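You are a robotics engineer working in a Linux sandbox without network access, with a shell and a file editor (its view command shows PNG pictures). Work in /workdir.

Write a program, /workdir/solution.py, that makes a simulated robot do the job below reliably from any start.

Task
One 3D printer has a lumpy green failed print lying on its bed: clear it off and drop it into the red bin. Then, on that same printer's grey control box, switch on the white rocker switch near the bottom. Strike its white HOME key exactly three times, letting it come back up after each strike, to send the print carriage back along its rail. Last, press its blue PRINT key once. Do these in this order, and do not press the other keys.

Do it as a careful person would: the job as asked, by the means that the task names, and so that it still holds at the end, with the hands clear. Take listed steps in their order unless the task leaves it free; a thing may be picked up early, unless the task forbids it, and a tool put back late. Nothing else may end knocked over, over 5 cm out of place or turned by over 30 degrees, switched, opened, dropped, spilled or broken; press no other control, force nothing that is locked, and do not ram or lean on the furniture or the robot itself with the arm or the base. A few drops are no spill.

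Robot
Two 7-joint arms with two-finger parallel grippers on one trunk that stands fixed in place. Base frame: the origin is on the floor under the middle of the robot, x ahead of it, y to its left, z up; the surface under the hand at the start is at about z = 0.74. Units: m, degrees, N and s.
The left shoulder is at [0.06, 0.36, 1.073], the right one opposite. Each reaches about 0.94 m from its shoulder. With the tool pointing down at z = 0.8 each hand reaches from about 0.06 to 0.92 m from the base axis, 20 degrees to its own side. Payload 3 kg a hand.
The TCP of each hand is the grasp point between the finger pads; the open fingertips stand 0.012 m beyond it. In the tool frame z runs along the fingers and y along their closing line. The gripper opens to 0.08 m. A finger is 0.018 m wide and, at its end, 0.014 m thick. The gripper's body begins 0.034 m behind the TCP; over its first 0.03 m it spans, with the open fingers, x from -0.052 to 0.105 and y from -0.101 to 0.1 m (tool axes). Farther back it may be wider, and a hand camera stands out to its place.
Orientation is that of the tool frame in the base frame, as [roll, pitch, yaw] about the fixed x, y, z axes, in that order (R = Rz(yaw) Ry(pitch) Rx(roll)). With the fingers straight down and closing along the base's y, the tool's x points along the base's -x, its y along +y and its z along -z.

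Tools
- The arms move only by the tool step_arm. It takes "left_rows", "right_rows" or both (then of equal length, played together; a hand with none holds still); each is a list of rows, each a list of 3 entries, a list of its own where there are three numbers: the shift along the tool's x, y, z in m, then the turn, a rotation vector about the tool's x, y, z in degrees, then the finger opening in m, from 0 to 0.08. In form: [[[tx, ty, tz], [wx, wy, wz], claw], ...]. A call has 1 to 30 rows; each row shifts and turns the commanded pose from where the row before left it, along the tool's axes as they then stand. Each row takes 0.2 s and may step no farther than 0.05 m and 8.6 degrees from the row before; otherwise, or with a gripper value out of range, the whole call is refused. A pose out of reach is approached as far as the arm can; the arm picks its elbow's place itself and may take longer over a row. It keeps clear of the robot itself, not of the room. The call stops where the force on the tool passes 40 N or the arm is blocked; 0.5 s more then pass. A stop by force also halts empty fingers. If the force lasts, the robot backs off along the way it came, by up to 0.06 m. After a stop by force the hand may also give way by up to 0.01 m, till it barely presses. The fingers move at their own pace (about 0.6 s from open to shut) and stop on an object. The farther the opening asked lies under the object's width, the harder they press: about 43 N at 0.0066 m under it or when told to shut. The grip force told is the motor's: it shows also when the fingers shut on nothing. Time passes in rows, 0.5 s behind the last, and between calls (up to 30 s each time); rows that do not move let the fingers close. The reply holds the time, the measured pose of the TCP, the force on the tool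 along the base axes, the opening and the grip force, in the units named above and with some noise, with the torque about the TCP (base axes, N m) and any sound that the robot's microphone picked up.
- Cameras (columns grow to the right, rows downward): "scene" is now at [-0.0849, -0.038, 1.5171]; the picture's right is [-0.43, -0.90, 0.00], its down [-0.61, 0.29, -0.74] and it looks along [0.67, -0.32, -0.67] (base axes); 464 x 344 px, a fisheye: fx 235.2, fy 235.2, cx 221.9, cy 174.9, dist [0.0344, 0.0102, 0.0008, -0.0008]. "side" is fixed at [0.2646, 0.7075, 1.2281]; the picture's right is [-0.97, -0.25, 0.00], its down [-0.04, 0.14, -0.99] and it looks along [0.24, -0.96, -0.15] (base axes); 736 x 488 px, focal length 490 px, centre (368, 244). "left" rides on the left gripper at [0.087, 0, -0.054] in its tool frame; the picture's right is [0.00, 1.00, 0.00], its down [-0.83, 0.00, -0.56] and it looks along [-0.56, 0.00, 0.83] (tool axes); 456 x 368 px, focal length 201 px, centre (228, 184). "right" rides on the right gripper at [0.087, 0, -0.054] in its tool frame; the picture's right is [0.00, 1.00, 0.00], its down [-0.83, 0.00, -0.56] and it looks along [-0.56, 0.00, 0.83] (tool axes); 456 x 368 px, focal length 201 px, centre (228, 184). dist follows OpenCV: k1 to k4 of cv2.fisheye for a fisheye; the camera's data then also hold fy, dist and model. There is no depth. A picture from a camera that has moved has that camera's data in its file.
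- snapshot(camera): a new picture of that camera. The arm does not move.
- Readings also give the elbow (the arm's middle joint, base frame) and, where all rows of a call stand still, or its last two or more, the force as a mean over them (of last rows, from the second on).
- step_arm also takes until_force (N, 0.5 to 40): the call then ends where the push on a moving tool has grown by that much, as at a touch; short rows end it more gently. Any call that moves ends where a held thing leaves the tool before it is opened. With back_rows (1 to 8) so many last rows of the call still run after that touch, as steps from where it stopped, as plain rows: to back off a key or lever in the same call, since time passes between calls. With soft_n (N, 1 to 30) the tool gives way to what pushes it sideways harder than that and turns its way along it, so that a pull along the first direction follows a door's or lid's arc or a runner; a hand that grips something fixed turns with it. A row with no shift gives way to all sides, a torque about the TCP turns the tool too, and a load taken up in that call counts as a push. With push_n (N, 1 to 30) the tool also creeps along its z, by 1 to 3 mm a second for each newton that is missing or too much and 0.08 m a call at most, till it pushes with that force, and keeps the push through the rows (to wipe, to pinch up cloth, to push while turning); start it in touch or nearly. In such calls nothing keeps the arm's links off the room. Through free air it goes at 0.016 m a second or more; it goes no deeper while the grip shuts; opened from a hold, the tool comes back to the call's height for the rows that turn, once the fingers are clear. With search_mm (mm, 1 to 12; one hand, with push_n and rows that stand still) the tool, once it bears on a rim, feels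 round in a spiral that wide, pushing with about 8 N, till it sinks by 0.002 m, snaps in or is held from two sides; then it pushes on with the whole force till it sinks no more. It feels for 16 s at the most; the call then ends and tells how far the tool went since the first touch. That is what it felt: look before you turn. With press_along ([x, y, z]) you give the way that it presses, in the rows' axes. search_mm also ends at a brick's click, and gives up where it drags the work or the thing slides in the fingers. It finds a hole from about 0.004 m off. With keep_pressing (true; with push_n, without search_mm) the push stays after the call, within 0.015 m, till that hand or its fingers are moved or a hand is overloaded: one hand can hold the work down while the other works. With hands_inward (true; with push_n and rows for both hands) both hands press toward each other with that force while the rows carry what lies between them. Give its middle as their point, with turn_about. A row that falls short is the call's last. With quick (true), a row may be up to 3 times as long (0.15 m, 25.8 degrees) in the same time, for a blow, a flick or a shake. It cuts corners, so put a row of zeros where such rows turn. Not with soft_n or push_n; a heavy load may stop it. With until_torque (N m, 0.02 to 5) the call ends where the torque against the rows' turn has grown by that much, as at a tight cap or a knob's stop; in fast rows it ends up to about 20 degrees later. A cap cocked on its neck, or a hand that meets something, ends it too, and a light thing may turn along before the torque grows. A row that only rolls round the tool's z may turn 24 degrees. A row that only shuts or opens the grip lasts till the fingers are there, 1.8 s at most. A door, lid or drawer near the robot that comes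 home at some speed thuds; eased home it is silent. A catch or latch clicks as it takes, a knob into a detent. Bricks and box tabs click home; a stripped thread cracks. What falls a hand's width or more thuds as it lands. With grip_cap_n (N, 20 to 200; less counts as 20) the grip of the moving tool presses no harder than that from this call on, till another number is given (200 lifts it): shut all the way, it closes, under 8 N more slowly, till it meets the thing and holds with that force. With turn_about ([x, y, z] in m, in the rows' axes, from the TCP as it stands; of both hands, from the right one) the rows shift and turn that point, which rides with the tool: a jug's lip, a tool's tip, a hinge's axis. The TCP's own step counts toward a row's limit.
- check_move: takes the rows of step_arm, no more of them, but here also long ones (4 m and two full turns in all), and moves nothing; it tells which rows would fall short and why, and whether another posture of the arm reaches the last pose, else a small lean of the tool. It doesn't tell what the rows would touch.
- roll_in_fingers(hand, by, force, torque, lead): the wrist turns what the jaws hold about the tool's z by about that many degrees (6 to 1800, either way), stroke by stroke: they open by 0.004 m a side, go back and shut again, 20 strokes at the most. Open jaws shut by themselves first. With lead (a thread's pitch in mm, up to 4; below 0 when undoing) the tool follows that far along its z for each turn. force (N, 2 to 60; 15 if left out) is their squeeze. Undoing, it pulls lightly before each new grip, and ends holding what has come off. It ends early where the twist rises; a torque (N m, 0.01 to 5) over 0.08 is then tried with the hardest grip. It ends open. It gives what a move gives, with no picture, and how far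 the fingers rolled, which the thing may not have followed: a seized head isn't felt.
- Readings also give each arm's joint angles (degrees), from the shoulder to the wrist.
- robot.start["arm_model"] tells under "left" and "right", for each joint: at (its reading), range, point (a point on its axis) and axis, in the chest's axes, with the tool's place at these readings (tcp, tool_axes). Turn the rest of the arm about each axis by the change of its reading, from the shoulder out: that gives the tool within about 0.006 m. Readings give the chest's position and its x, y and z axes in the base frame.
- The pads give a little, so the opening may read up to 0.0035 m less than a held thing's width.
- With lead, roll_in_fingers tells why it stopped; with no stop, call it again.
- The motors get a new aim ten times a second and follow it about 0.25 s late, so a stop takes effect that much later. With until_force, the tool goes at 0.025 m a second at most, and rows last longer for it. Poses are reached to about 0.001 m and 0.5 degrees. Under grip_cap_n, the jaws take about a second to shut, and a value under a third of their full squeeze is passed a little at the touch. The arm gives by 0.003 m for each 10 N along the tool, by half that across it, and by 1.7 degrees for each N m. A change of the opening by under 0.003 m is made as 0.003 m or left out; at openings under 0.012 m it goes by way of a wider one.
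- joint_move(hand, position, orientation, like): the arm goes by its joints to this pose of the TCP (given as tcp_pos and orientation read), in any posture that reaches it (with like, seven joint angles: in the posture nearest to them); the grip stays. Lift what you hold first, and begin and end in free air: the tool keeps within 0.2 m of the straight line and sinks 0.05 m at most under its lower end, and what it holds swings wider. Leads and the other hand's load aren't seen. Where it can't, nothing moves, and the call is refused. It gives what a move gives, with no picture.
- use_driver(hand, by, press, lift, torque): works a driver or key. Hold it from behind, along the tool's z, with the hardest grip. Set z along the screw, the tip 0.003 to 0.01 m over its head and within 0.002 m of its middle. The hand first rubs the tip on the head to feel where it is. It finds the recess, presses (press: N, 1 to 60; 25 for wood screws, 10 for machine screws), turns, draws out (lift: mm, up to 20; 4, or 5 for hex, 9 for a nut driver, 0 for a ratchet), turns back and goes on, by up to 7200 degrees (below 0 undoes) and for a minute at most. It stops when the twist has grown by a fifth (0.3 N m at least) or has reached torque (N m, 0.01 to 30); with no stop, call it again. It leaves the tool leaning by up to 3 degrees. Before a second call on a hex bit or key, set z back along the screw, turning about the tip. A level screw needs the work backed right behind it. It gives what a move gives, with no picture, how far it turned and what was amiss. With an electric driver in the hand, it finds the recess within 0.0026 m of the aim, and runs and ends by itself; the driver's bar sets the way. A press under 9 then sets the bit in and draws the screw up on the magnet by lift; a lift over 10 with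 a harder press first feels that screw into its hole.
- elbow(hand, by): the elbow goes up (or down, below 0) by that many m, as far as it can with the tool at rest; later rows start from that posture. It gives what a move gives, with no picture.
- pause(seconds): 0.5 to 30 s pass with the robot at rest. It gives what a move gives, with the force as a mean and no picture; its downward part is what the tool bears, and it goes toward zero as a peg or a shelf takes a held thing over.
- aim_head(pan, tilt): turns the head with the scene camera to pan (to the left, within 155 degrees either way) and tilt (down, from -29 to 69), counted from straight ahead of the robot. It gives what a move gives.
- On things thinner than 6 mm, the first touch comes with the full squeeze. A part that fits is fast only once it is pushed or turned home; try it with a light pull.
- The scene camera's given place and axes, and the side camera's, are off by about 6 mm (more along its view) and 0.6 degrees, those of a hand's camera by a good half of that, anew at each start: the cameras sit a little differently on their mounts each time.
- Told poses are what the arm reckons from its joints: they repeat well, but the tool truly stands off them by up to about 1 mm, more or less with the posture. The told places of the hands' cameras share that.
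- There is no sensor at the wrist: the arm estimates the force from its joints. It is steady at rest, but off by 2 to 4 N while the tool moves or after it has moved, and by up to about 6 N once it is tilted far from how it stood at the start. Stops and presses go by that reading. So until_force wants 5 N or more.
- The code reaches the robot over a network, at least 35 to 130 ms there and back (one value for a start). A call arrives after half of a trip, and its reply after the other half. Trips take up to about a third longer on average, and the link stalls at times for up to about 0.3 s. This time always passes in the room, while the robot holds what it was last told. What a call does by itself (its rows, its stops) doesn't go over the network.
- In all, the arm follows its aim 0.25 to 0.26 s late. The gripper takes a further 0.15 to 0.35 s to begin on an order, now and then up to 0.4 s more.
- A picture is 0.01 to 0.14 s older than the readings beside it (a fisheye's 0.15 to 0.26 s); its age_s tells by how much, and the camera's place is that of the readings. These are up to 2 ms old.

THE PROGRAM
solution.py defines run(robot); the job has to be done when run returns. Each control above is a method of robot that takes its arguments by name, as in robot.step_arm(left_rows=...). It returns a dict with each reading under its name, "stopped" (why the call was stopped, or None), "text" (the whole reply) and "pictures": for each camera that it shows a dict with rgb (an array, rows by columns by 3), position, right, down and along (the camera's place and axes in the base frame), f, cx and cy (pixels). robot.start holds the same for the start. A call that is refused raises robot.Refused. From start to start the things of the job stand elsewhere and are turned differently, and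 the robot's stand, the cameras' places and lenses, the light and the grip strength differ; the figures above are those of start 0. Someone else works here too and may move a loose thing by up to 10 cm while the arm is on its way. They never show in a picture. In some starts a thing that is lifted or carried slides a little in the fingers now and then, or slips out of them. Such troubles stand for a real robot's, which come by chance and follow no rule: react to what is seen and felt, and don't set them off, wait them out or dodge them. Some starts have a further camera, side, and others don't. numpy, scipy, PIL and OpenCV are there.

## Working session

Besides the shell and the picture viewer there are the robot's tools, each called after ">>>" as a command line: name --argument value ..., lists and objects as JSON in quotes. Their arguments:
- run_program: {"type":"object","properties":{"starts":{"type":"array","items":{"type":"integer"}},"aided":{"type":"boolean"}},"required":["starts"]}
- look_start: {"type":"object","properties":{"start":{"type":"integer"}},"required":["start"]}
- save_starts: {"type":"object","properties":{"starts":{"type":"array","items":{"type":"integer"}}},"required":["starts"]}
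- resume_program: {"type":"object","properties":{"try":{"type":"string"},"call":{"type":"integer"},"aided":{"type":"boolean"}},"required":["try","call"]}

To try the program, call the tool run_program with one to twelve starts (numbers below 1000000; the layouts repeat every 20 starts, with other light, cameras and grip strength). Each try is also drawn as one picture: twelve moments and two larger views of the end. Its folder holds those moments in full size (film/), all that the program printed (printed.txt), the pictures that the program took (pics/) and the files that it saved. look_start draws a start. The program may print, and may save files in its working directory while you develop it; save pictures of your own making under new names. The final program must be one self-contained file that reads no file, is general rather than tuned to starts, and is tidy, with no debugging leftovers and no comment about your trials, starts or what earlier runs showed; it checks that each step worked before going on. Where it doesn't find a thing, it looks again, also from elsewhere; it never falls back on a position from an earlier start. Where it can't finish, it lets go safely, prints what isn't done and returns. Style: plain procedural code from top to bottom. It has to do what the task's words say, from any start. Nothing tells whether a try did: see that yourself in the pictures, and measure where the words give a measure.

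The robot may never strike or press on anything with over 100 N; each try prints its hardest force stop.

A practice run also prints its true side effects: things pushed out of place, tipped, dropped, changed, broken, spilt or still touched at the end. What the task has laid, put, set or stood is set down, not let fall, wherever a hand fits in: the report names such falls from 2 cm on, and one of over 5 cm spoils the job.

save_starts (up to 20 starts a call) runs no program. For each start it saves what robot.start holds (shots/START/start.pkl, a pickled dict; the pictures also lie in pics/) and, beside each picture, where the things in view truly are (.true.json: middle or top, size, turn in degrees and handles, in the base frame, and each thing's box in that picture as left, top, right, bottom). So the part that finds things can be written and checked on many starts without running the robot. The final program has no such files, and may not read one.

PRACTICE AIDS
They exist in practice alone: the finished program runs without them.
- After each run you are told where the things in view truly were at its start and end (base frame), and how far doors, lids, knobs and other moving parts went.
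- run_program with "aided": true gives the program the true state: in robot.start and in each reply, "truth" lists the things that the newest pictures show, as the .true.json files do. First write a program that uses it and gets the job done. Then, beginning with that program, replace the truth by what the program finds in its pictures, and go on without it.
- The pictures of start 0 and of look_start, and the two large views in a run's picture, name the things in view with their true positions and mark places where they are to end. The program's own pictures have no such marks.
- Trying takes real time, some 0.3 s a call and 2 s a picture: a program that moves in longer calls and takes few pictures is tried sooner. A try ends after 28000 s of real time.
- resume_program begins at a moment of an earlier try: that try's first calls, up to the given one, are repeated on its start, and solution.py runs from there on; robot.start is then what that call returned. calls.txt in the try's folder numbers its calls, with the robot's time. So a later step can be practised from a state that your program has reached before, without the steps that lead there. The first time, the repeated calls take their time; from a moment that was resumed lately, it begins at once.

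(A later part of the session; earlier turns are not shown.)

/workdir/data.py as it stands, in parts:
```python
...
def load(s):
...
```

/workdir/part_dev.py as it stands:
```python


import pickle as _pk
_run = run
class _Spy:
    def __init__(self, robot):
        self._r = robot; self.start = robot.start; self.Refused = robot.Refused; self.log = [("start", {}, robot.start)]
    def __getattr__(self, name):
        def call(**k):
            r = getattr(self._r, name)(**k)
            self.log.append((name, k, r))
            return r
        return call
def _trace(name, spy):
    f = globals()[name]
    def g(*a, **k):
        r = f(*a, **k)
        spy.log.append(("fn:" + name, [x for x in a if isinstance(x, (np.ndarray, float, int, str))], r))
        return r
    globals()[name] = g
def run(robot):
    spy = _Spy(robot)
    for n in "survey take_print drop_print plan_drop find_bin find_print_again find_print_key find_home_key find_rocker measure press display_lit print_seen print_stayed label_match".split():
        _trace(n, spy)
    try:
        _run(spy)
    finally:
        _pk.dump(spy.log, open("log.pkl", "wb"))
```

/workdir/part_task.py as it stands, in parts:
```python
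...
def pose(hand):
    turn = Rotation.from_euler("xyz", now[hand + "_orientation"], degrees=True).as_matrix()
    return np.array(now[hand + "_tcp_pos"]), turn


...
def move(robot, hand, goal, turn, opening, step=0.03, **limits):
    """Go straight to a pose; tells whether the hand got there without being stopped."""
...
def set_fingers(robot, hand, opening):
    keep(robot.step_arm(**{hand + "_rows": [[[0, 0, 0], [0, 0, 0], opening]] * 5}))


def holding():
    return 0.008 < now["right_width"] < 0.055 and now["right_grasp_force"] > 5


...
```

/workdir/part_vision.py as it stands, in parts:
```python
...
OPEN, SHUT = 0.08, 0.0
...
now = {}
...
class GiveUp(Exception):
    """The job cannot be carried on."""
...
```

>>> run_program --starts '[40,41,43,45,46,47,48,49,51,53]' --aided true

```text
start 40: the program ran to its end; ended at 137 s after 96 calls; force stops 0; side effects: none; picture: runs/021_start40/film.png
truly, at the start (base frame, m): failed print middle [0.604, -0.2, 0.848], turned -45.0 degrees; failed bin middle [0.439, -0.1, 0.77], turned -47.0 degrees; near printer power switch middle [0.701, 0.052, 0.875], turned to -7.0 degrees (shut -7.0, open 7.0); near printer home button middle [0.703, 0.048, 1.1], slid to -0.0 (shut 0.0, open 0.003); near printer print button middle [0.703, 0.048, 1.15], slid to -0.0 (shut 0.0, open 0.003); printed knob middle [0.765, 0.088, 1.224], turned -70.0 degrees; near printer load button middle [0.703, 0.048, 1.05], slid to -0.0 (shut 0.0, open 0.003); near printer heat button middle [0.703, 0.048, 1.0], slid to -0.0 (shut 0.0, open 0.003)
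truly, at the end (base frame, m): failed print middle [0.438, -0.095, 0.755], turned -55.0 degrees; failed bin middle [0.439, -0.1, 0.77], turned -47.0 degrees; near printer power switch middle [0.701, 0.052, 0.875], turned to 7.0 degrees (shut -7.0, open 7.0); near printer home button middle [0.703, 0.048, 1.1], slid to -0.0 (shut 0.0, open 0.003); near printer print button middle [0.703, 0.048, 1.15], slid to -0.0 (shut 0.0, open 0.003); near printer load button middle [0.703, 0.048, 1.05], slid to -0.0 (shut 0.0, open 0.003); near printer heat button middle [0.703, 0.048, 1.0], slid to -0.0 (shut 0.0, open 0.003); printed knob middle [0.765, 0.088, 1.224], turned -70.0 degrees; near printer print head middle [0.755, -0.115, 0.933], slid to -0.0001 (shut 0.0, open 0.3); near printer guide tube middle [0.804, -0.263, 1.102]; build sheet middle [0.652, -0.256, 0.835], turned -90.0 degrees; near printer bed middle [0.661, -0.256, 0.825], slid to 0.001 (shut -0.01, open 0.2); near printer gantry middle [0.778, -0.258, 0.945], slid to -0.0002 (shut 0.0, open 0.2); failed print middle [0.384, -0.082, 0.755], turned -40.0 degrees; failed print middle [0.38, -0.156, 0.755], turned -44.0 degrees; failed print middle [0.344, -0.117, 0.755], turned -50.0 degrees
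truly, parts that move: near printer power switch turns from -7 (shut) to 7 (open) degrees: -7 at the start, -7 to 7 on the way, 7 at the end; near printer home button slides from 0 (shut) to 3 (open) mm: -0 at the start, -0 to -0 on the way, -0 at the end; near printer print button slides from 0 (shut) to 3 (open) mm: -0 at the start, -0 to -0 on the way, -0 at the end; near printer load button slides from 0 (shut) to 3 (open) mm: -0 at the start, -0 to -0 on the way, -0 at the end; near printer heat button slides from 0 (shut) to 3 (open) mm: -0 at the start, -0 to -0 on the way, -0 at the end; near printer bed slides from -10 (shut) to 200 (open) mm: -0 at the start, -0 to 189.8 on the way, 1 at the end; near printer gantry slides from 0 (shut) to 200 (open) mm: -0 at the start, -18.8 to -0 on the way, -0.2 at the end; near printer print head slides from 0 (shut) to 300 (open) mm: 200 at the start, -29.2 to 200 on the way, -0.1 at the end
Done: put the green print into the red bin
Done: switch the printer on
Done: strike HOME three times
Done: press PRINT

start 41: the program ran to its end; ended at 143 s after 100 calls; force stops 0; side effects: none; picture: runs/021_start41/film.png
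truly, at the start (base frame, m): failed print middle [0.604, -0.129, 0.848], turned -45.0 degrees; failed bin middle [0.492, -0.011, 0.77], turned -45.0 degrees; near printer power switch middle [0.701, 0.123, 0.875], turned to -7.0 degrees (shut -7.0, open 7.0); near printer home button middle [0.703, 0.119, 1.1], slid to -0.0 (shut 0.0, open 0.003); near printer print button middle [0.703, 0.119, 1.15], slid to -0.0 (shut 0.0, open 0.003); printed knob middle [0.801, 0.15, 1.224], turned -70.0 degrees; near printer load button middle [0.703, 0.119, 1.05], slid to -0.0 (shut 0.0, open 0.003); near printer guide tube middle [0.814, -0.297, 1.101]; near printer heat button middle [0.703, 0.119, 1.0], slid to -0.0 (shut 0.0, open 0.003)
truly, at the end (base frame, m): failed print middle [0.485, 0.062, 0.755], turned -87.0 degrees; failed bin middle [0.492, -0.011, 0.77], turned -45.0 degrees; near printer power switch middle [0.701, 0.123, 0.875], turned to 7.0 degrees (shut -7.0, open 7.0); near printer home button middle [0.703, 0.119, 1.1], slid to -0.0 (shut 0.0, open 0.003); near printer print button middle [0.703, 0.119, 1.15], slid to -0.0 (shut 0.0, open 0.003); near printer load button middle [0.703, 0.119, 1.05], slid to -0.0 (shut 0.0, open 0.003); near printer heat button middle [0.703, 0.119, 1.0], slid to -0.0 (shut 0.0, open 0.003); printed knob middle [0.801, 0.15, 1.224], turned -70.0 degrees; near printer print head middle [0.755, -0.045, 0.933], slid to -0.0001 (shut 0.0, open 0.3); near printer guide tube middle [0.804, -0.193, 1.102]; failed print middle [0.437, 0.003, 0.755], turned -38.0 degrees; build sheet middle [0.652, -0.186, 0.835], turned -91.0 degrees; near printer bed middle [0.661, -0.186, 0.825], slid to 0.001 (shut -0.01, open 0.2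); failed print middle [0.398, -0.033, 0.755], turned -48.0 degrees; near printer gantry middle [0.778, -0.188, 0.945], slid to -0.0002 (shut 0.0, open 0.2); failed print middle [0.436, -0.071, 0.755], turned -42.0 degrees
truly, parts that move: near printer power switch turns from -7 (shut) to 7 (open) degrees: -7 at the start, -7 to 7 on the way, 7 at the end; near printer home button slides from 0 (shut) to 3 (open) mm: -0 at the start, -0 to -0 on the way, -0 at the end; near printer print button slides from 0 (shut) to 3 (open) mm: -0 at the start, -0 to -0 on the way, -0 at the end; near printer load button slides from 0 (shut) to 3 (open) mm: -0 at the start, -0 to -0 on the way, -0 at the end; near printer heat button slides from 0 (shut) to 3 (open) mm: -0 at the start, -0 to -0 on the way, -0 at the end; near printer bed slides from -10 (shut) to 200 (open) mm: -0 at the start, -0 to 189.8 on the way, 1 at the end; near printer gantry slides from 0 (shut) to 200 (open) mm: -0 at the start, -11.5 to -0 on the way, -0.2 at the end; near printer print head slides from 0 (shut) to 300 (open) mm: 200 at the start, -29.2 to 200 on the way, -0.1 at the end
Done: put the green print into the red bin
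Done: switch the printer on
Done: strike HOME three times
Done: press PRINT

start 43: the program ran to its end; ended at 148 s after 100 calls; force stops 0; side effects: none; picture: runs/021_start43/film.png
truly, at the start (base frame, m): failed print middle [0.639, -0.094, 0.848], turned -45.0 degrees; failed bin middle [0.528, 0.046, 0.77], turned -56.0 degrees; near printer power switch middle [0.736, 0.158, 0.875], turned to -7.0 degrees (shut -7.0, open 7.0); near printer home button middle [0.738, 0.154, 1.1], slid to -0.0 (shut 0.0, open 0.003); near printer print button middle [0.738, 0.154, 1.15], slid to -0.0 (shut 0.0, open 0.003); near printer guide tube middle [0.849, -0.261, 1.101]; near printer print head middle [0.789, -0.209, 0.933], slid to 0.2 (shut 0.0, open 0.3); near printer gantry middle [0.813, -0.152, 0.945], slid to -0.0 (shut 0.0, open 0.2); filament coil middle [0.96, -0.337, 1.126], turned -90.0 degrees; printed knob middle [0.852, 0.202, 1.224], turned -70.0 degrees; near printer load button middle [0.738, 0.154, 1.05], slid to -0.0 (shut 0.0, open 0.003); near printer cable loom middle [0.928, -0.082, 1.005]
truly, at the end (base frame, m): failed print middle [0.556, 0.083, 0.755], turned -125.0 degrees; failed bin middle [0.528, 0.046, 0.77], turned -56.0 degrees; near printer power switch middle [0.736, 0.158, 0.875], turned to 7.0 degrees (shut -7.0, open 7.0); near printer home button middle [0.738, 0.154, 1.1], slid to -0.0 (shut 0.0, open 0.003); near printer print button middle [0.738, 0.154, 1.15], slid to -0.0 (shut 0.0, open 0.003); near printer load button middle [0.738, 0.154, 1.05], slid to -0.0 (shut 0.0, open 0.003); near printer heat button middle [0.738, 0.154, 1.0], slid to -0.0 (shut 0.0, open 0.003); printed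 knob middle [0.852, 0.202, 1.224], turned -70.0 degrees; near printer print head middle [0.791, -0.009, 0.933], slid to -0.0001 (shut 0.0, open 0.3); failed print middle [0.476, 0.072, 0.755], turned -49.0 degrees; failed print middle [0.431, 0.044, 0.755], turned -59.0 degrees; failed print middle [0.461, 0.0, 0.755], turned -53.0 degrees
truly, parts that move: near printer power switch turns from -7 (shut) to 7 (open) degrees: -7 at the start, -7 to 7 on the way, 7 at the end; near printer home button slides from 0 (shut) to 3 (open) mm: -0 at the start, -0 to -0 on the way, -0 at the end; near printer print button slides from 0 (shut) to 3 (open) mm: -0 at the start, -0 to -0 on the way, -0 at the end; near printer print head slides from 0 (shut) to 300 (open) mm: 200 at the start, -29.2 to 200 on the way, -0.1 at the end; near printer gantry slides from 0 (shut) to 200 (open) mm: -0 at the start, -19.6 to -0 on the way, -0.2 at the end; near printer load button slides from 0 (shut) to 3 (open) mm: -0 at the start, -0 to -0 on the way, -0 at the end; near printer bed slides from -10 (shut) to 200 (open) mm: -0 at the start, -0 to 189.8 on the way, 1 at the end; near printer heat button slides from 0 (shut) to 3 (open) mm: -0 at the start, -0 to -0 on the way, -0 at the end
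Done: put the green print into the red bin
Done: switch the printer on
Done: strike HOME three times
Done: press PRINT

start 45: the program ran to its end; ended at 138 s after 96 calls; force stops 0; side effects: none; picture: runs/021_start45/film.png
truly, at the start (base frame, m): failed print middle [0.569, -0.094, 0.848], turned -45.0 degrees; failed bin middle [0.457, 0.024, 0.77], turned -45.0 degrees; near printer power switch middle [0.666, 0.158, 0.875], turned to -7.0 degrees (shut -7.0, open 7.0); near printer home button middle [0.668, 0.154, 1.1], slid to -0.0 (shut 0.0, open 0.003); near printer print button middle [0.668, 0.154, 1.15], slid to -0.0 (shut 0.0, open 0.003); printed knob middle [0.732, 0.192, 1.224], turned -70.0 degrees; near printer load button middle [0.668, 0.154, 1.05], slid to -0.0 (shut 0.0, open 0.003); near printer heat button middle [0.668, 0.154, 1.0], slid to -0.0 (shut 0.0, open 0.003); near printer guide tube middle [0.778, -0.261, 1.101]
truly, at the end (base frame, m): failed print middle [0.456, 0.092, 0.755], turned -92.0 degrees; failed bin middle [0.457, 0.024, 0.77], turned -45.0 degrees; near printer power switch middle [0.666, 0.158, 0.875], turned to 7.0 degrees (shut -7.0, open 7.0); near printer home button middle [0.668, 0.154, 1.1], slid to -0.0 (shut 0.0, open 0.003); near printer print button middle [0.668, 0.154, 1.15], slid to -0.0 (shut 0.0, open 0.003); near printer load button middle [0.668, 0.154, 1.05], slid to -0.0 (shut 0.0, open 0.003); near printer heat button middle [0.668, 0.154, 1.0], slid to -0.0 (shut 0.0, open 0.003); printed knob middle [0.732, 0.192, 1.224], turned -70.0 degrees; near printer print head middle [0.72, -0.01, 0.933], slid to -0.0001 (shut 0.0, open 0.3); near printer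 guide tube middle [0.769, -0.158, 1.102]; build sheet middle [0.617, -0.15, 0.835], turned -91.0 degrees; failed print middle [0.401, 0.039, 0.755], turned -38.0 degrees; near printer gantry middle [0.742, -0.152, 0.945], slid to -0.0002 (shut 0.0, open 0.2); near printer bed middle [0.625, -0.151, 0.825], slid to 0.001 (shut -0.01, open 0.2); failed print middle [0.363, 0.002, 0.755], turned -48.0 degrees; failed print middle [0.4, -0.036, 0.755], turned -42.0 degrees
truly, parts that move: near printer power switch turns from -7 (shut) to 7 (open) degrees: -7 at the start, -7 to 7 on the way, 7 at the end; near printer home button slides from 0 (shut) to 3 (open) mm: -0 at the start, -0 to -0 on the way, -0 at the end; near printer print button slides from 0 (shut) to 3 (open) mm: -0 at the start, -0 to -0 on the way, -0 at the end; near printer load button slides from 0 (shut) to 3 (open) mm: -0 at the start, -0 to -0 on the way, -0 at the end; near printer heat button slides from 0 (shut) to 3 (open) mm: -0 at the start, -0 to -0 on the way, -0 at the end; near printer bed slides from -10 (shut) to 200 (open) mm: -0 at the start, -0 to 189.8 on the way, 1 at the end; near printer gantry slides from 0 (shut) to 200 (open) mm: -0 at the start, -16.2 to -0 on the way, -0.2 at the end; near printer print head slides from 0 (shut) to 300 (open) mm: 200 at the start, -29.2 to 200 on the way, -0.1 at the end
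Done: put the green print into the red bin
Done: switch the printer on
Done: strike HOME three times
Done: press PRINT

start 46: the program ran to its end; ended at 149 s after 96 calls; force stops 0; side effects: none; picture: runs/021_start46/film.png
truly, at the start (base frame, m): failed print middle [0.569, -0.164, 0.848], turned -45.0 degrees; failed bin middle [0.457, -0.046, 0.77], turned -45.0 degrees; near printer power switch middle [0.666, 0.088, 0.875], turned to -7.0 degrees (shut -7.0, open 7.0); near printer home button middle [0.667, 0.084, 1.1], slid to -0.0 (shut 0.0, open 0.003); near printer print button middle [0.667, 0.084, 1.15], slid to -0.0 (shut 0.0, open 0.003); printed knob middle [0.776, 0.126, 1.224], turned -70.0 degrees; near printer load button middle [0.667, 0.084, 1.05], slid to -0.0 (shut 0.0, open 0.003); near printer guide tube middle [0.778, -0.332, 1.101]; near printer heat button middle [0.667, 0.084, 1.0], slid to -0.0 (shut 0.0, open 0.003)
truly, at the end (base frame, m): failed print middle [0.46, 0.02, 0.755], turned -95.0 degrees; failed bin middle [0.457, -0.046, 0.77], turned -45.0 degrees; near printer power switch middle [0.666, 0.088, 0.875], turned to 7.0 degrees (shut -7.0, open 7.0); near printer home button middle [0.667, 0.084, 1.1], slid to -0.0 (shut 0.0, open 0.003); near printer print button middle [0.667, 0.084, 1.15], slid to -0.0 (shut 0.0, open 0.003); near printer load button middle [0.667, 0.084, 1.05], slid to -0.0 (shut 0.0, open 0.003); near printer heat button middle [0.667, 0.084, 1.0], slid to -0.0 (shut 0.0, open 0.003); printed knob middle [0.776, 0.126, 1.224], turned -70.0 degrees; near printer guide tube middle [0.769, -0.228, 1.102]; near printer print head middle [0.72, -0.08, 0.933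], slid to -0.0001 (shut 0.0, open 0.3); build sheet middle [0.617, -0.221, 0.835], turned -90.0 degrees; near printer gantry middle [0.742, -0.223, 0.945], slid to -0.0002 (shut 0.0, open 0.2); near printer bed middle [0.625, -0.221, 0.825], slid to 0.001 (shut -0.01, open 0.2); failed print middle [0.401, -0.032, 0.755], turned -38.0 degrees; failed print middle [0.363, -0.069, 0.755], turned -48.0 degrees; failed print middle [0.401, -0.106, 0.755], turned -42.0 degrees
truly, parts that move: near printer power switch turns from -7 (shut) to 7 (open) degrees: -7 at the start, -7 to 7 on the way, 7 at the end; near printer home button slides from 0 (shut) to 3 (open) mm: -0 at the start, -0 to -0 on the way, -0 at the end; near printer print button slides from 0 (shut) to 3 (open) mm: -0 at the start, -0 to -0 on the way, -0 at the end; near printer load button slides from 0 (shut) to 3 (open) mm: -0 at the start, -0 to -0 on the way, -0 at the end; near printer heat button slides from 0 (shut) to 3 (open) mm: -0 at the start, -0 to -0 on the way, -0 at the end; near printer bed slides from -10 (shut) to 200 (open) mm: -0 at the start, -0 to 189.8 on the way, 1 at the end; near printer gantry slides from 0 (shut) to 200 (open) mm: -0 at the start, -13.6 to -0 on the way, -0.2 at the end; near printer print head slides from 0 (shut) to 300 (open) mm: 200 at the start, -29.2 to 200 on the way, -0.1 at the end
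Done: put the green print into the red bin
Done: switch the printer on
Done: strike HOME three times
Done: press PRINT

start 47: the program ran to its end; ended at 143 s after 98 calls; force stops 0; side effects: none; picture: runs/021_start47/film.png
truly, at the start (base frame, m): failed print middle [0.604, -0.129, 0.848], turned -45.0 degrees; failed bin middle [0.492, -0.011, 0.77], turned -45.0 degrees; near printer power switch middle [0.701, 0.123, 0.875], turned to -7.0 degrees (shut -7.0, open 7.0); near printer home button middle [0.703, 0.119, 1.1], slid to -0.0 (shut 0.0, open 0.003); near printer print button middle [0.703, 0.119, 1.15], slid to -0.0 (shut 0.0, open 0.003); near printer guide tube middle [0.814, -0.296, 1.101]; printed knob middle [0.764, 0.16, 1.224], turned -70.0 degrees; near printer load button middle [0.703, 0.119, 1.05], slid to -0.0 (shut 0.0, open 0.003); near printer gantry middle [0.778, -0.187, 0.945], slid to -0.0 (shut 0.0, open 0.2); near printer print head middle [0.754, -0.245, 0.933], slid to 0.2 (shut 0.0, open 0.3); near printer heat button middle [0.703, 0.119, 1.0], slid to -0.0 (shut 0.0, open 0.003); near printer cable loom middle [0.892, -0.117, 1.005]
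truly, at the end (base frame, m): failed print middle [0.49, 0.06, 0.755], turned -94.0 degrees; failed bin middle [0.492, -0.011, 0.77], turned -45.0 degrees; near printer power switch middle [0.701, 0.123, 0.875], turned to 7.0 degrees (shut -7.0, open 7.0); near printer home button middle [0.703, 0.119, 1.1], slid to -0.0 (shut 0.0, open 0.003); near printer print button middle [0.703, 0.119, 1.15], slid to -0.0 (shut 0.0, open 0.003); near printer load button middle [0.703, 0.119, 1.05], slid to -0.0 (shut 0.0, open 0.003); near printer heat button middle [0.703, 0.119, 1.0], slid to -0.0 (shut 0.0, open 0.003); printed knob middle [0.764, 0.16, 1.224], turned -70.0 degrees; near printer print head middle [0.755, -0.045, 0.933], slid to -0.0001 (shut 0.0, open 0.3); near printer guide tube middle [0.804, -0.193, 1.102]; failed print middle [0.437, 0.003, 0.755], turned -38.0 degrees; build sheet middle [0.652, -0.186, 0.835], turned -90.0 degrees; near printer bed middle [0.661, -0.186, 0.825], slid to 0.001 (shut -0.01, open 0.2); failed print middle [0.398, -0.033, 0.755], turned -48.0 degrees; near printer gantry middle [0.778, -0.187, 0.945], slid to -0.0002 (shut 0.0, open 0.2); failed print middle [0.436, -0.071, 0.755], turned -42.0 degrees
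truly, parts that move: near printer power switch turns from -7 (shut) to 7 (open) degrees: -7 at the start, -7 to 7 on the way, 7 at the end; near printer home button slides from 0 (shut) to 3 (open) mm: -0 at the start, -0 to -0 on the way, -0 at the end; near printer print button slides from 0 (shut) to 3 (open) mm: -0 at the start, -0 to -0 on the way, -0 at the end; near printer load button slides from 0 (shut) to 3 (open) mm: -0 at the start, -0 to -0 on the way, -0 at the end; near printer gantry slides from 0 (shut) to 200 (open) mm: -0 at the start, -19.8 to -0 on the way, -0.2 at the end; near printer print head slides from 0 (shut) to 300 (open) mm: 200 at the start, -29.2 to 200 on the way, -0.1 at the end; near printer heat button slides from 0 (shut) to 3 (open) mm: -0 at the start, -0 to -0 on the way, -0 at the end; near printer bed slides from -10 (shut) to 200 (open) mm: -0 at the start, -0 to 189.8 on the way, 1 at the end
Done: put the green print into the red bin
Done: switch the printer on
Done: strike HOME three times
Done: press PRINT

start 48: the program ran to its end; ended at 148 s after 96 calls; force stops 0; side effects: none; picture: runs/021_start48/film.png
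truly, at the start (base frame, m): failed print middle [0.569, -0.165, 0.848], turned -45.0 degrees; failed bin middle [0.457, -0.046, 0.77], turned -45.0 degrees; near printer power switch middle [0.666, 0.087, 0.875], turned to -7.0 degrees (shut -7.0, open 7.0); near printer home button middle [0.668, 0.083, 1.1], slid to -0.0 (shut 0.0, open 0.003); near printer print button middle [0.668, 0.083, 1.15], slid to -0.0 (shut 0.0, open 0.003); printed knob middle [0.732, 0.122, 1.224], turned -70.0 degrees; near printer load button middle [0.668, 0.083, 1.05], slid to -0.0 (shut 0.0, open 0.003); near printer heat button middle [0.668, 0.083, 1.0], slid to -0.0 (shut 0.0, open 0.003)
truly, at the end (base frame, m): failed print middle [0.452, 0.028, 0.755], turned -93.0 degrees; failed bin middle [0.457, -0.046, 0.77], turned -45.0 degrees; near printer power switch middle [0.666, 0.087, 0.875], turned to 7.0 degrees (shut -7.0, open 7.0); near printer home button middle [0.668, 0.083, 1.1], slid to -0.0 (shut 0.0, open 0.003); near printer print button middle [0.668, 0.083, 1.15], slid to -0.0 (shut 0.0, open 0.003); near printer load button middle [0.668, 0.083, 1.05], slid to -0.0 (shut 0.0, open 0.003); near printer heat button middle [0.668, 0.083, 1.0], slid to -0.0 (shut 0.0, open 0.003); printed knob middle [0.732, 0.122, 1.224], turned -70.0 degrees; near printer guide tube middle [0.769, -0.228, 1.102]; near printer print head middle [0.72, -0.08, 0.933], slid to -0.0001 (shut 0.0, open 0.3); build sheet middle [0.617, -0.221, 0.835], turned -91.0 degrees; near printer gantry middle [0.742, -0.223, 0.945], slid to -0.0002 (shut 0.0, open 0.2); near printer bed middle [0.625, -0.221, 0.825], slid to 0.001 (shut -0.01, open 0.2); failed print middle [0.401,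 -0.032, 0.755], turned -38.0 degrees; failed print middle [0.363, -0.069, 0.755], turned -48.0 degrees; failed print middle [0.4, -0.106, 0.755], turned -42.0 degrees
truly, parts that move: near printer power switch turns from -7 (shut) to 7 (open) degrees: -7 at the start, -7 to 7 on the way, 7 at the end; near printer home button slides from 0 (shut) to 3 (open) mm: -0 at the start, -0 to -0 on the way, -0 at the end; near printer print button slides from 0 (shut) to 3 (open) mm: -0 at the start, -0 to -0 on the way, -0 at the end; near printer load button slides from 0 (shut) to 3 (open) mm: -0 at the start, -0 to -0 on the way, -0 at the end; near printer heat button slides from 0 (shut) to 3 (open) mm: -0 at the start, -0 to -0 on the way, -0 at the end; near printer bed slides from -10 (shut) to 200 (open) mm: -0 at the start, -0 to 189.8 on the way, 1 at the end; near printer gantry slides from 0 (shut) to 200 (open) mm: -0 at the start, -8 to -0 on the way, -0.2 at the end; near printer print head slides from 0 (shut) to 300 (open) mm: 200 at the start, -29.2 to 200 on the way, -0.1 at the end
Done: put the green print into the red bin
Done: switch the printer on
Done: strike HOME three times
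Done: press PRINT

start 49: the program ran to its end; ended at 147 s after 96 calls; force stops 0; side effects: none; picture: runs/021_start49/film.png
truly, at the start (base frame, m): failed print middle [0.569, -0.094, 0.848], turned -45.0 degrees; failed bin middle [0.457, 0.024, 0.77], turned -45.0 degrees; near printer power switch middle [0.666, 0.158, 0.875], turned to -7.0 degrees (shut -7.0, open 7.0); near printer home button middle [0.668, 0.154, 1.1], slid to -0.0 (shut 0.0, open 0.003); near printer print button middle [0.668, 0.154, 1.15], slid to -0.0 (shut 0.0, open 0.003); printed knob middle [0.782, 0.202, 1.224], turned -71.0 degrees; near printer load button middle [0.668, 0.154, 1.05], slid to -0.0 (shut 0.0, open 0.003); near printer heat button middle [0.668, 0.154, 1.0], slid to -0.0 (shut 0.0, open 0.003)
truly, at the end (base frame, m): failed print middle [0.451, 0.091, 0.755], turned -92.0 degrees; failed bin middle [0.457, 0.024, 0.77], turned -45.0 degrees; near printer power switch middle [0.666, 0.158, 0.875], turned to 7.0 degrees (shut -7.0, open 7.0); near printer home button middle [0.668, 0.154, 1.1], slid to -0.0 (shut 0.0, open 0.003); near printer print button middle [0.668, 0.154, 1.15], slid to -0.0 (shut 0.0, open 0.003); near printer load button middle [0.668, 0.154, 1.05], slid to -0.0 (shut 0.0, open 0.003); near printer heat button middle [0.668, 0.154, 1.0], slid to -0.0 (shut 0.0, open 0.003); printed knob middle [0.782, 0.202, 1.224], turned -71.0 degrees; near printer print head middle [0.72, -0.01, 0.933], slid to -0.0001 (shut 0.0, open 0.3); near printer guide tube middle [0.769, -0.158, 1.102]; failed print middle [0.401, 0.039, 0.755], turned -38.0 degrees; build sheet middle [0.617, -0.15, 0.835], turned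 -91.0 degrees; near printer gantry middle [0.742, -0.152, 0.945], slid to -0.0002 (shut 0.0, open 0.2); near printer bed middle [0.625, -0.151, 0.825], slid to 0.001 (shut -0.01, open 0.2); failed print middle [0.363, 0.002, 0.755], turned -48.0 degrees; failed print middle [0.4, -0.036, 0.755], turned -42.0 degrees
truly, parts that move: near printer power switch turns from -7 (shut) to 7 (open) degrees: -7 at the start, -7 to 7 on the way, 7 at the end; near printer home button slides from 0 (shut) to 3 (open) mm: -0 at the start, -0 to -0 on the way, -0 at the end; near printer print button slides from 0 (shut) to 3 (open) mm: -0 at the start, -0 to -0 on the way, -0 at the end; near printer load button slides from 0 (shut) to 3 (open) mm: -0 at the start, -0 to -0 on the way, -0 at the end; near printer heat button slides from 0 (shut) to 3 (open) mm: -0 at the start, -0 to -0 on the way, -0 at the end; near printer bed slides from -10 (shut) to 200 (open) mm: -0 at the start, -0 to 189.8 on the way, 1 at the end; near printer print head slides from 0 (shut) to 300 (open) mm: 200 at the start, -29.2 to 200 on the way, -0.1 at the end; near printer gantry slides from 0 (shut) to 200 (open) mm: -0 at the start, -9.5 to -0 on the way, -0.2 at the end
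Done: put the green print into the red bin
Done: switch the printer on
Done: strike HOME three times
Done: press PRINT

start 51: the program ran to its end; ended at 146 s after 96 calls; force stops 0; side effects: none; picture: runs/021_start51/film.png
truly, at the start (base frame, m): failed print middle [0.604, -0.059, 0.848], turned -45.0 degrees; failed bin middle [0.474, 0.095, 0.77], turned -46.0 degrees; near printer power switch middle [0.701, 0.193, 0.875], turned to -7.0 degrees (shut -7.0, open 7.0); near printer home button middle [0.703, 0.189, 1.1], slid to -0.0 (shut 0.0, open 0.003); near printer print button middle [0.703, 0.189, 1.15], slid to -0.0 (shut 0.0, open 0.003); printed knob middle [0.758, 0.236, 1.224], turned -70.0 degrees; near printer load button middle [0.703, 0.189, 1.05], slid to -0.0 (shut 0.0, open 0.003); near printer guide tube middle [0.814, -0.226, 1.101]
truly, at the end (base frame, m): failed print middle [0.501, 0.125, 0.755], turned -114.0 degrees; failed bin middle [0.474, 0.095, 0.77], turned -46.0 degrees; near printer power switch middle [0.701, 0.193, 0.875], turned to 7.0 degrees (shut -7.0, open 7.0); near printer home button middle [0.703, 0.189, 1.1], slid to -0.0 (shut 0.0, open 0.003); near printer print button middle [0.703, 0.189, 1.15], slid to -0.0 (shut 0.0, open 0.003); near printer load button middle [0.703, 0.189, 1.05], slid to -0.0 (shut 0.0, open 0.003); near printer heat button middle [0.703, 0.189, 1.0], slid to -0.0 (shut 0.0, open 0.003); printed knob middle [0.758, 0.236, 1.224], turned -70.0 degrees; near printer print head middle [0.755, 0.026, 0.933], slid to -0.0001 (shut 0.0, open 0.3); failed print middle [0.418, 0.111, 0.755], turned -39.0 degrees; failed print middle [0.379, 0.075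, 0.755], turned -49.0 degrees; failed print middle [0.415, 0.037, 0.755], turned -43.0 degrees; near printer guide tube middle [0.804, -0.122, 1.102]; build sheet middle [0.652, -0.115, 0.835], turned -91.0 degrees
truly, parts that move: near printer power switch turns from -7 (shut) to 7 (open) degrees: -7 at the start, -7 to 7 on the way, 7 at the end; near printer home button slides from 0 (shut) to 3 (open) mm: -0 at the start, -0 to -0 on the way, -0 at the end; near printer print button slides from 0 (shut) to 3 (open) mm: -0 at the start, -0 to -0 on the way, -0 at the end; near printer load button slides from 0 (shut) to 3 (open) mm: -0 at the start, -0 to -0 on the way, -0 at the end; near printer bed slides from -10 (shut) to 200 (open) mm: -0 at the start, -0 to 189.8 on the way, 1 at the end; near printer gantry slides from 0 (shut) to 200 (open) mm: -0 at the start, -10.9 to -0 on the way, -0.2 at the end; near printer print head slides from 0 (shut) to 300 (open) mm: 200 at the start, -29.2 to 200 on the way, -0.1 at the end; near printer heat button slides from 0 (shut) to 3 (open) mm: -0 at the start, -0 to -0 on the way, -0 at the end
Done: put the green print into the red bin
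Done: switch the printer on
Done: strike HOME three times
Done: press PRINT

start 53: the program ran to its end; ended at 140 s after 98 calls; force stops 0; side effects: none; picture: runs/021_start53/film.png
truly, at the start (base frame, m): failed print middle [0.604, -0.2, 0.848], turned -45.0 degrees; failed bin middle [0.492, -0.081, 0.77], turned -45.0 degrees; near printer power switch middle [0.701, 0.052, 0.875], turned to -7.0 degrees (shut -7.0, open 7.0); near printer home button middle [0.703, 0.048, 1.1], slid to -0.0 (shut 0.0, open 0.003); near printer print button middle [0.703, 0.048, 1.15], slid to -0.0 (shut 0.0, open 0.003); printed knob middle [0.772, 0.051, 1.224], turned -70.0 degrees; near printer load button middle [0.703, 0.048, 1.05], slid to -0.0 (shut 0.0, open 0.003); near printer heat button middle [0.703, 0.048, 1.0], slid to -0.0 (shut 0.0, open 0.003); near printer guide tube middle [0.814, -0.367, 1.101]
truly, at the end (base frame, m): failed print middle [0.485, -0.005, 0.755], turned -92.0 degrees; failed bin middle [0.492, -0.081, 0.77], turned -45.0 degrees; near printer power switch middle [0.701, 0.052, 0.875], turned to 7.0 degrees (shut -7.0, open 7.0); near printer home button middle [0.703, 0.048, 1.1], slid to -0.0 (shut 0.0, open 0.003); near printer print button middle [0.703, 0.048, 1.15], slid to -0.0 (shut 0.0, open 0.003); near printer load button middle [0.703, 0.048, 1.05], slid to -0.0 (shut 0.0, open 0.003); near printer heat button middle [0.703, 0.048, 1.0], slid to -0.0 (shut 0.0, open 0.003); printed knob middle [0.772, 0.051, 1.224], turned -70.0 degrees; near printer print head middle [0.755, -0.115, 0.933], slid to -0.0001 (shut 0.0, open 0.3); near printer guide tube middle [0.804, -0.263, 1.102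]; build sheet middle [0.655, -0.256, 0.835], turned -90.0 degrees; near printer bed middle [0.661, -0.256, 0.825], slid to 0.001 (shut -0.01, open 0.2); failed print middle [0.437, -0.067, 0.755], turned -38.0 degrees; near printer gantry middle [0.778, -0.258, 0.945], slid to -0.0002 (shut 0.0, open 0.2); failed print middle [0.398, -0.104, 0.755], turned -48.0 degrees; failed print middle [0.436, -0.142, 0.755], turned -42.0 degrees
truly, parts that move: near printer power switch turns from -7 (shut) to 7 (open) degrees: -7 at the start, -7 to 7 on the way, 7 at the end; near printer home button slides from 0 (shut) to 3 (open) mm: -0 at the start, -0 to -0 on the way, -0 at the end; near printer print button slides from 0 (shut) to 3 (open) mm: -0 at the start, -0 to -0 on the way, -0 at the end; near printer load button slides from 0 (shut) to 3 (open) mm: -0 at the start, -0 to -0 on the way, -0 at the end; near printer heat button slides from 0 (shut) to 3 (open) mm: -0 at the start, -0 to -0 on the way, -0 at the end; near printer bed slides from -10 (shut) to 200 (open) mm: -0 at the start, -0 to 189.8 on the way, 1 at the end; near printer gantry slides from 0 (shut) to 200 (open) mm: -0 at the start, -12.7 to -0 on the way, -0.2 at the end; near printer print head slides from 0 (shut) to 300 (open) mm: 200 at the start, -29.2 to 200 on the way, -0.1 at the end
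Done: put the green print into the red bin
Done: switch the printer on
Done: strike HOME three times
Done: press PRINT
```

```bash
cd /workdir && python3 an.py 021 | cut -c1-420
```

```text
021_start40 lump[  5.9  -0.1 -14.6] bin[ 3.  -0.1 24.4] bed[322. 322.] take:True[-1.   0.   3.8] w32.8@23 plan-10/21 plan-10/19 drop z772[  2.2  -3.5 -17.3]@35 again[-1.2 -0.7 -3.9]@43 0.20 0.19 0.80 0.86 prin[ 0.3 -0.3 -0.8] 0.86 0.41 0.37 home[-1.7 -0.1 -1.8] powe[ 0.3 -0.5 -0.9] (click@70) lit1 (click@83) (click@100) (click@116) (click@134) Fmax 5
021_start41 lump[-0.1  1.1 -7. ] bin[-0.4  0.4 29.5] bed[316. 316.] MOVED[-30. -72.   0.]@14 take:True[-0.2  0.5  4.6] w32.8@26 plan-45/13 plan-45/13 drop z778[ -5.7   5.2 -22.8]@39 again[-1.4  0.1 -0.7]@47 0.79 0.84 prin[ 2.1 -0.  -1.3] 0.87 0.40 0.36 home[-0.7  0.1 -1.2] powe[ 1.8 -0.4 -1.3] (click@76) lit1 (click@89) (click@106) (click@122) (click@140) Fmax 4
021_start43 lump[-3.4 -0.6 -5.3] bin[ 0.4  0.1 26.2] bed[314.3 315.7] take:True[-1.5  0.4  5.1] w32.6@23 plan-65/17 plan-80/16 plan-80/16 drop z774[ -0.6   1.6 -19.4]@37 again[-0.6  0.8 -7.9]@45 0.79 0.82 prin[1.1 0.7 0.5] 0.86 0.40 0.35 home[-2.8  0.5  0.4] powe[-0.8  0.3  1.3] (click@77) lit1 (click@92) (click@111) (click@128) (click@145) Fmax 6
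021_start45 lump[ 2.8  0.1 -7.2] bin[ 1.5  1.5 28.3] bed[320. 318.] take:True[-1.3  0.5  5.5] w32.1@23 plan-45/14 plan-45/14 drop z777[ -1.6   1.7 -21.8]@35 again[-0.9  0.2 -2.9]@43 0.74 0.80 prin[ 1.7  0.7 -0.8] 0.81 0.38 0.32 home[-0.3  0.4 -1.6] powe[-1.   0.6  0.8] (click@74) lit1 (click@86) (click@102) (click@118) (click@135) Fmax 6
021_start46 lump[-0.2  0.5 -6.4] bin[ 0.8  1.2 26.2] bed[317.  316.4] take:True[-1.2 -0.5  4.3] w32.8@24 plan-50/13 plan-50/13 drop z775[  0.4   1.7 -19.9]@37 again[-0.3  0.8 -3.6]@45 0.76 0.80 prin[ 0.7 -2.4 -0.3] 0.81 0.38 0.33 home[-1.4 -2.2 -0.7] powe[-2.4 -2.1  1.3] (click@80) lit1 (click@93) (click@111) (click@128) (click@146) Fmax 4
021_start47 lump[ 2.9  1.7 -7.3] bin[ 1.5  1.4 28. ] bed[320. 318.] take:True[-1.1  0.   5.4] w32.8@23 plan-45/13 plan-45/13 drop z776[ -3.3   3.5 -20.7]@36 again[-1.4 -0.6  0.7]@44 0.75 0.83 prin[ 1.5  0.7 -0.3] 0.86 0.37 0.36 home[-3.1  0.7  1. ] powe[-1.2  0.7  1.6] (click@73) lit1 (click@86) (click@106) (click@123) (click@140) Fmax 7
021_start48 lump[ 2.6  2.4 -8.7] bin[ 2.7  2.  26.5] bed[320. 319.] take:True[-0.8  0.4  5.4] w32.4@24 plan-45/14 plan-45/11 drop z775[ -6.5   6.4 -19.6]@37 again[ 0.1  1.4 -1.5]@45 0.83 0.85 prin[ 1.3 -0.3 -0.6] 0.87 0.43 0.36 home[-3.2 -0.2  0.6] powe[-0.5 -0.3  0.4] (click@79) lit1 (click@93) (click@111) (click@128) (click@145) Fmax 4
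021_start49 lump[-3.  -1.5 -6.7] bin[-1.1 -0.7 24.2] bed[316. 318.] take:True[-2.  -0.2  5.2] w32.1@26 plan-45/14 plan-45/14 drop z772[ -2.3   3.4 -17.5]@39 again[-3.3 -1.3 -3.4]@48 0.80 0.87 prin[ 2.4 -2.1 -1.8] 0.88 0.43 0.38 home[-2.2 -1.9 -0.6] powe[ 0.3 -1.9 -0.2] (click@79) lit1 (click@92) (click@110) (click@127) (click@144) Fmax 4
021_start51 lump[ 0.9 -0.7 -2.6] bin[ 2.8 -1.  27.8] bed[315.3 315. ] take:True[-0.8  0.2  3.3] w32.4@23 plan-80/21 plan-85/20 drop z776[ -0.7   6.7 -21.3]@36 again[ 1.  -0.6 -3.9]@45 0.75 0.83 prin[1.9 0.4 0.5] 0.84 0.42 0.35 home[-1.1  0.3  0.5] powe[-0.7  0.4  2.2] (click@79) lit1 (click@92) (click@109) (click@126) (click@143) Fmax 3
021_start53 lump[ 1.3  0.2 -5.9] bin[ 1.5  0.2 28.9] bed[318.4 317.4] take:True[-1.  -0.2  5.6] w32.4@22 plan-45/12 plan-45/12 drop z777[ -7.6   8.4 -22. ]@35 again[ 0.9 -2.9 -2.1]@42 0.74 0.83 prin[-0.9  0.4 -0.5] 0.82 0.37 0.37 home[-4.4  0.6 -0.2] powe[-2.5  0.6  1.1] (click@70) lit1 (click@84) (click@100) (click@118) (click@138) Fmax 7
```

View /workdir/runs/021_start41/film.png

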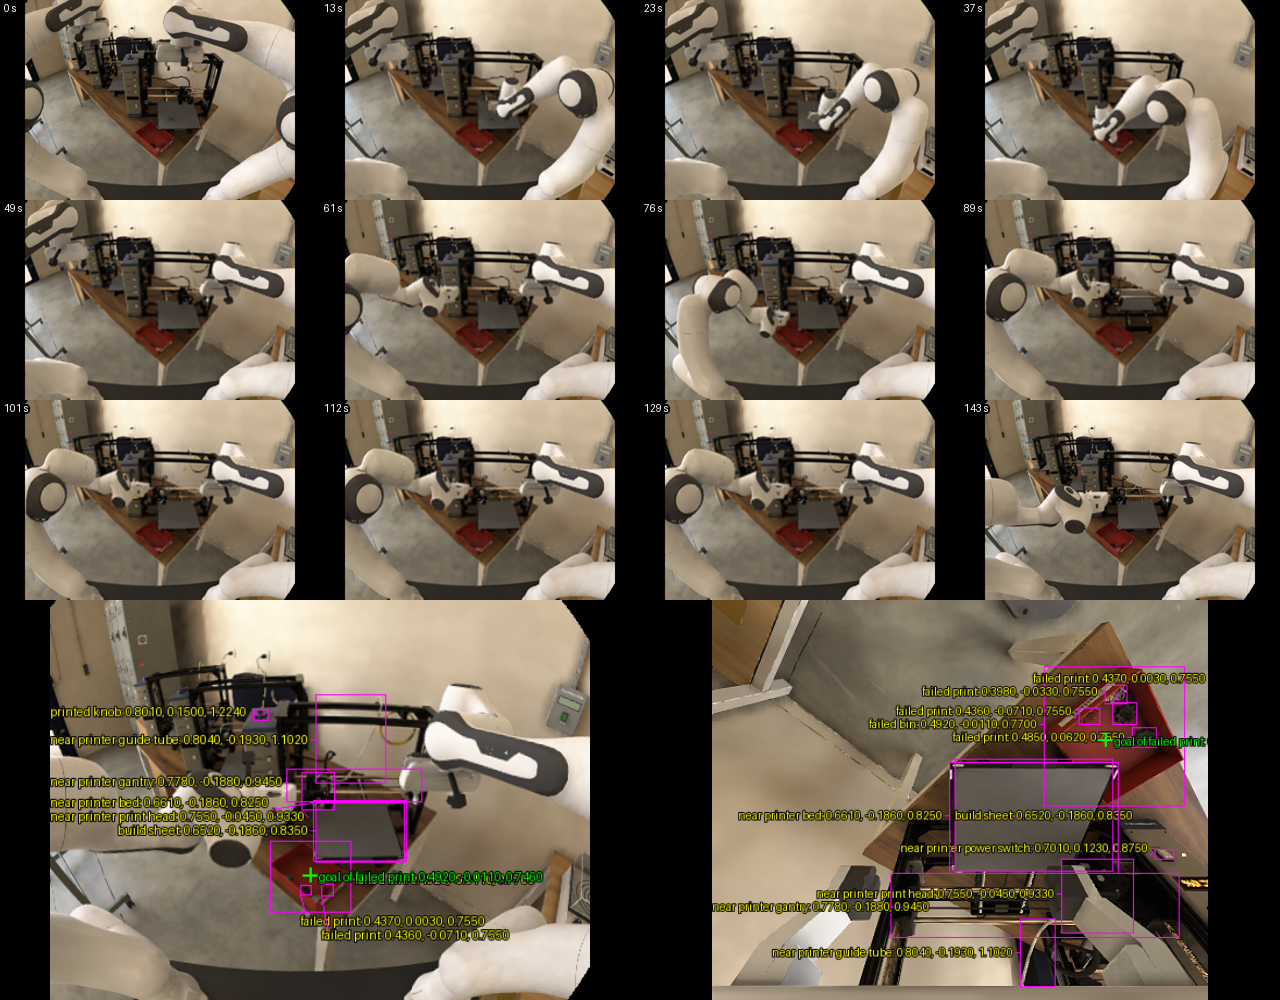

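```bash
cd /workdir && python3 - <<'E'
import json,glob
for f in sorted(glob.glob('shots/*/pics/000_scene.true.json'))[:2]:
    for t in json.load(open(f)):
        if 'bin' in t['name'] or t['name']=='failed print': print(t)
E
cat > part_fault.py <<'E'


_carry, _survey = carry, survey
_st = {"n": 0, "done": False}
def survey(robot):
    lump, bed, tray, clutter = _survey(robot)
    rng = np.random.default_rng(int(robot.start["left_tcp_pos"][0]*1e4+robot.start["right_tcp_pos"][1]*1e8) % 100000)
    _st["rng"] = rng
    if FAULT == "bin":
        a = rng.uniform(0, 6.28); d = rng.uniform(0.05, 0.1) * np.array([np.cos(a), np.sin(a), 0])
        tray["centre"] = tray["centre"] + d; clutter = clutter + d; tray["yaw"] += rng.uniform(-15, 15)
        print("FAULT bin", d.round(3))
    return lump, bed, tray, clutter
def carry(robot, goal, turn, step=0.016):
    _st["n"] += 1
    if FAULT == "slip" and _st["n"] == 3 and not _st["done"]:
        _st["done"] = True
        share = _st["rng"].uniform(0.1, 0.6)
        p, t = pose("right")
        mid = t @ Rotation.from_rotvec(share * Rotation.from_matrix(t.T @ turn).as_rotvec()).as_matrix()
        move(robot, "right", p + share * (goal - p), mid, SHUT, step)
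        set_fingers(robot, "right", 0.055); set_fingers(robot, "right", SHUT)
        print("FAULT slip at", now["right_tcp_pos"])
        return holding()
    return _carry(robot, goal, turn, step)
def find_print_key(robot, bed):
    raise GiveUp("test ends here")
E
(cat part_vision.py part_task.py part_fault.py; echo 'FAULT="slip"'; cat part_dev.py) > solution.py
```

```text
Traceback (most recent call last):
  File "<stdin>", line 4, in <module>
TypeError: string indices must be integers, not 'str'
```

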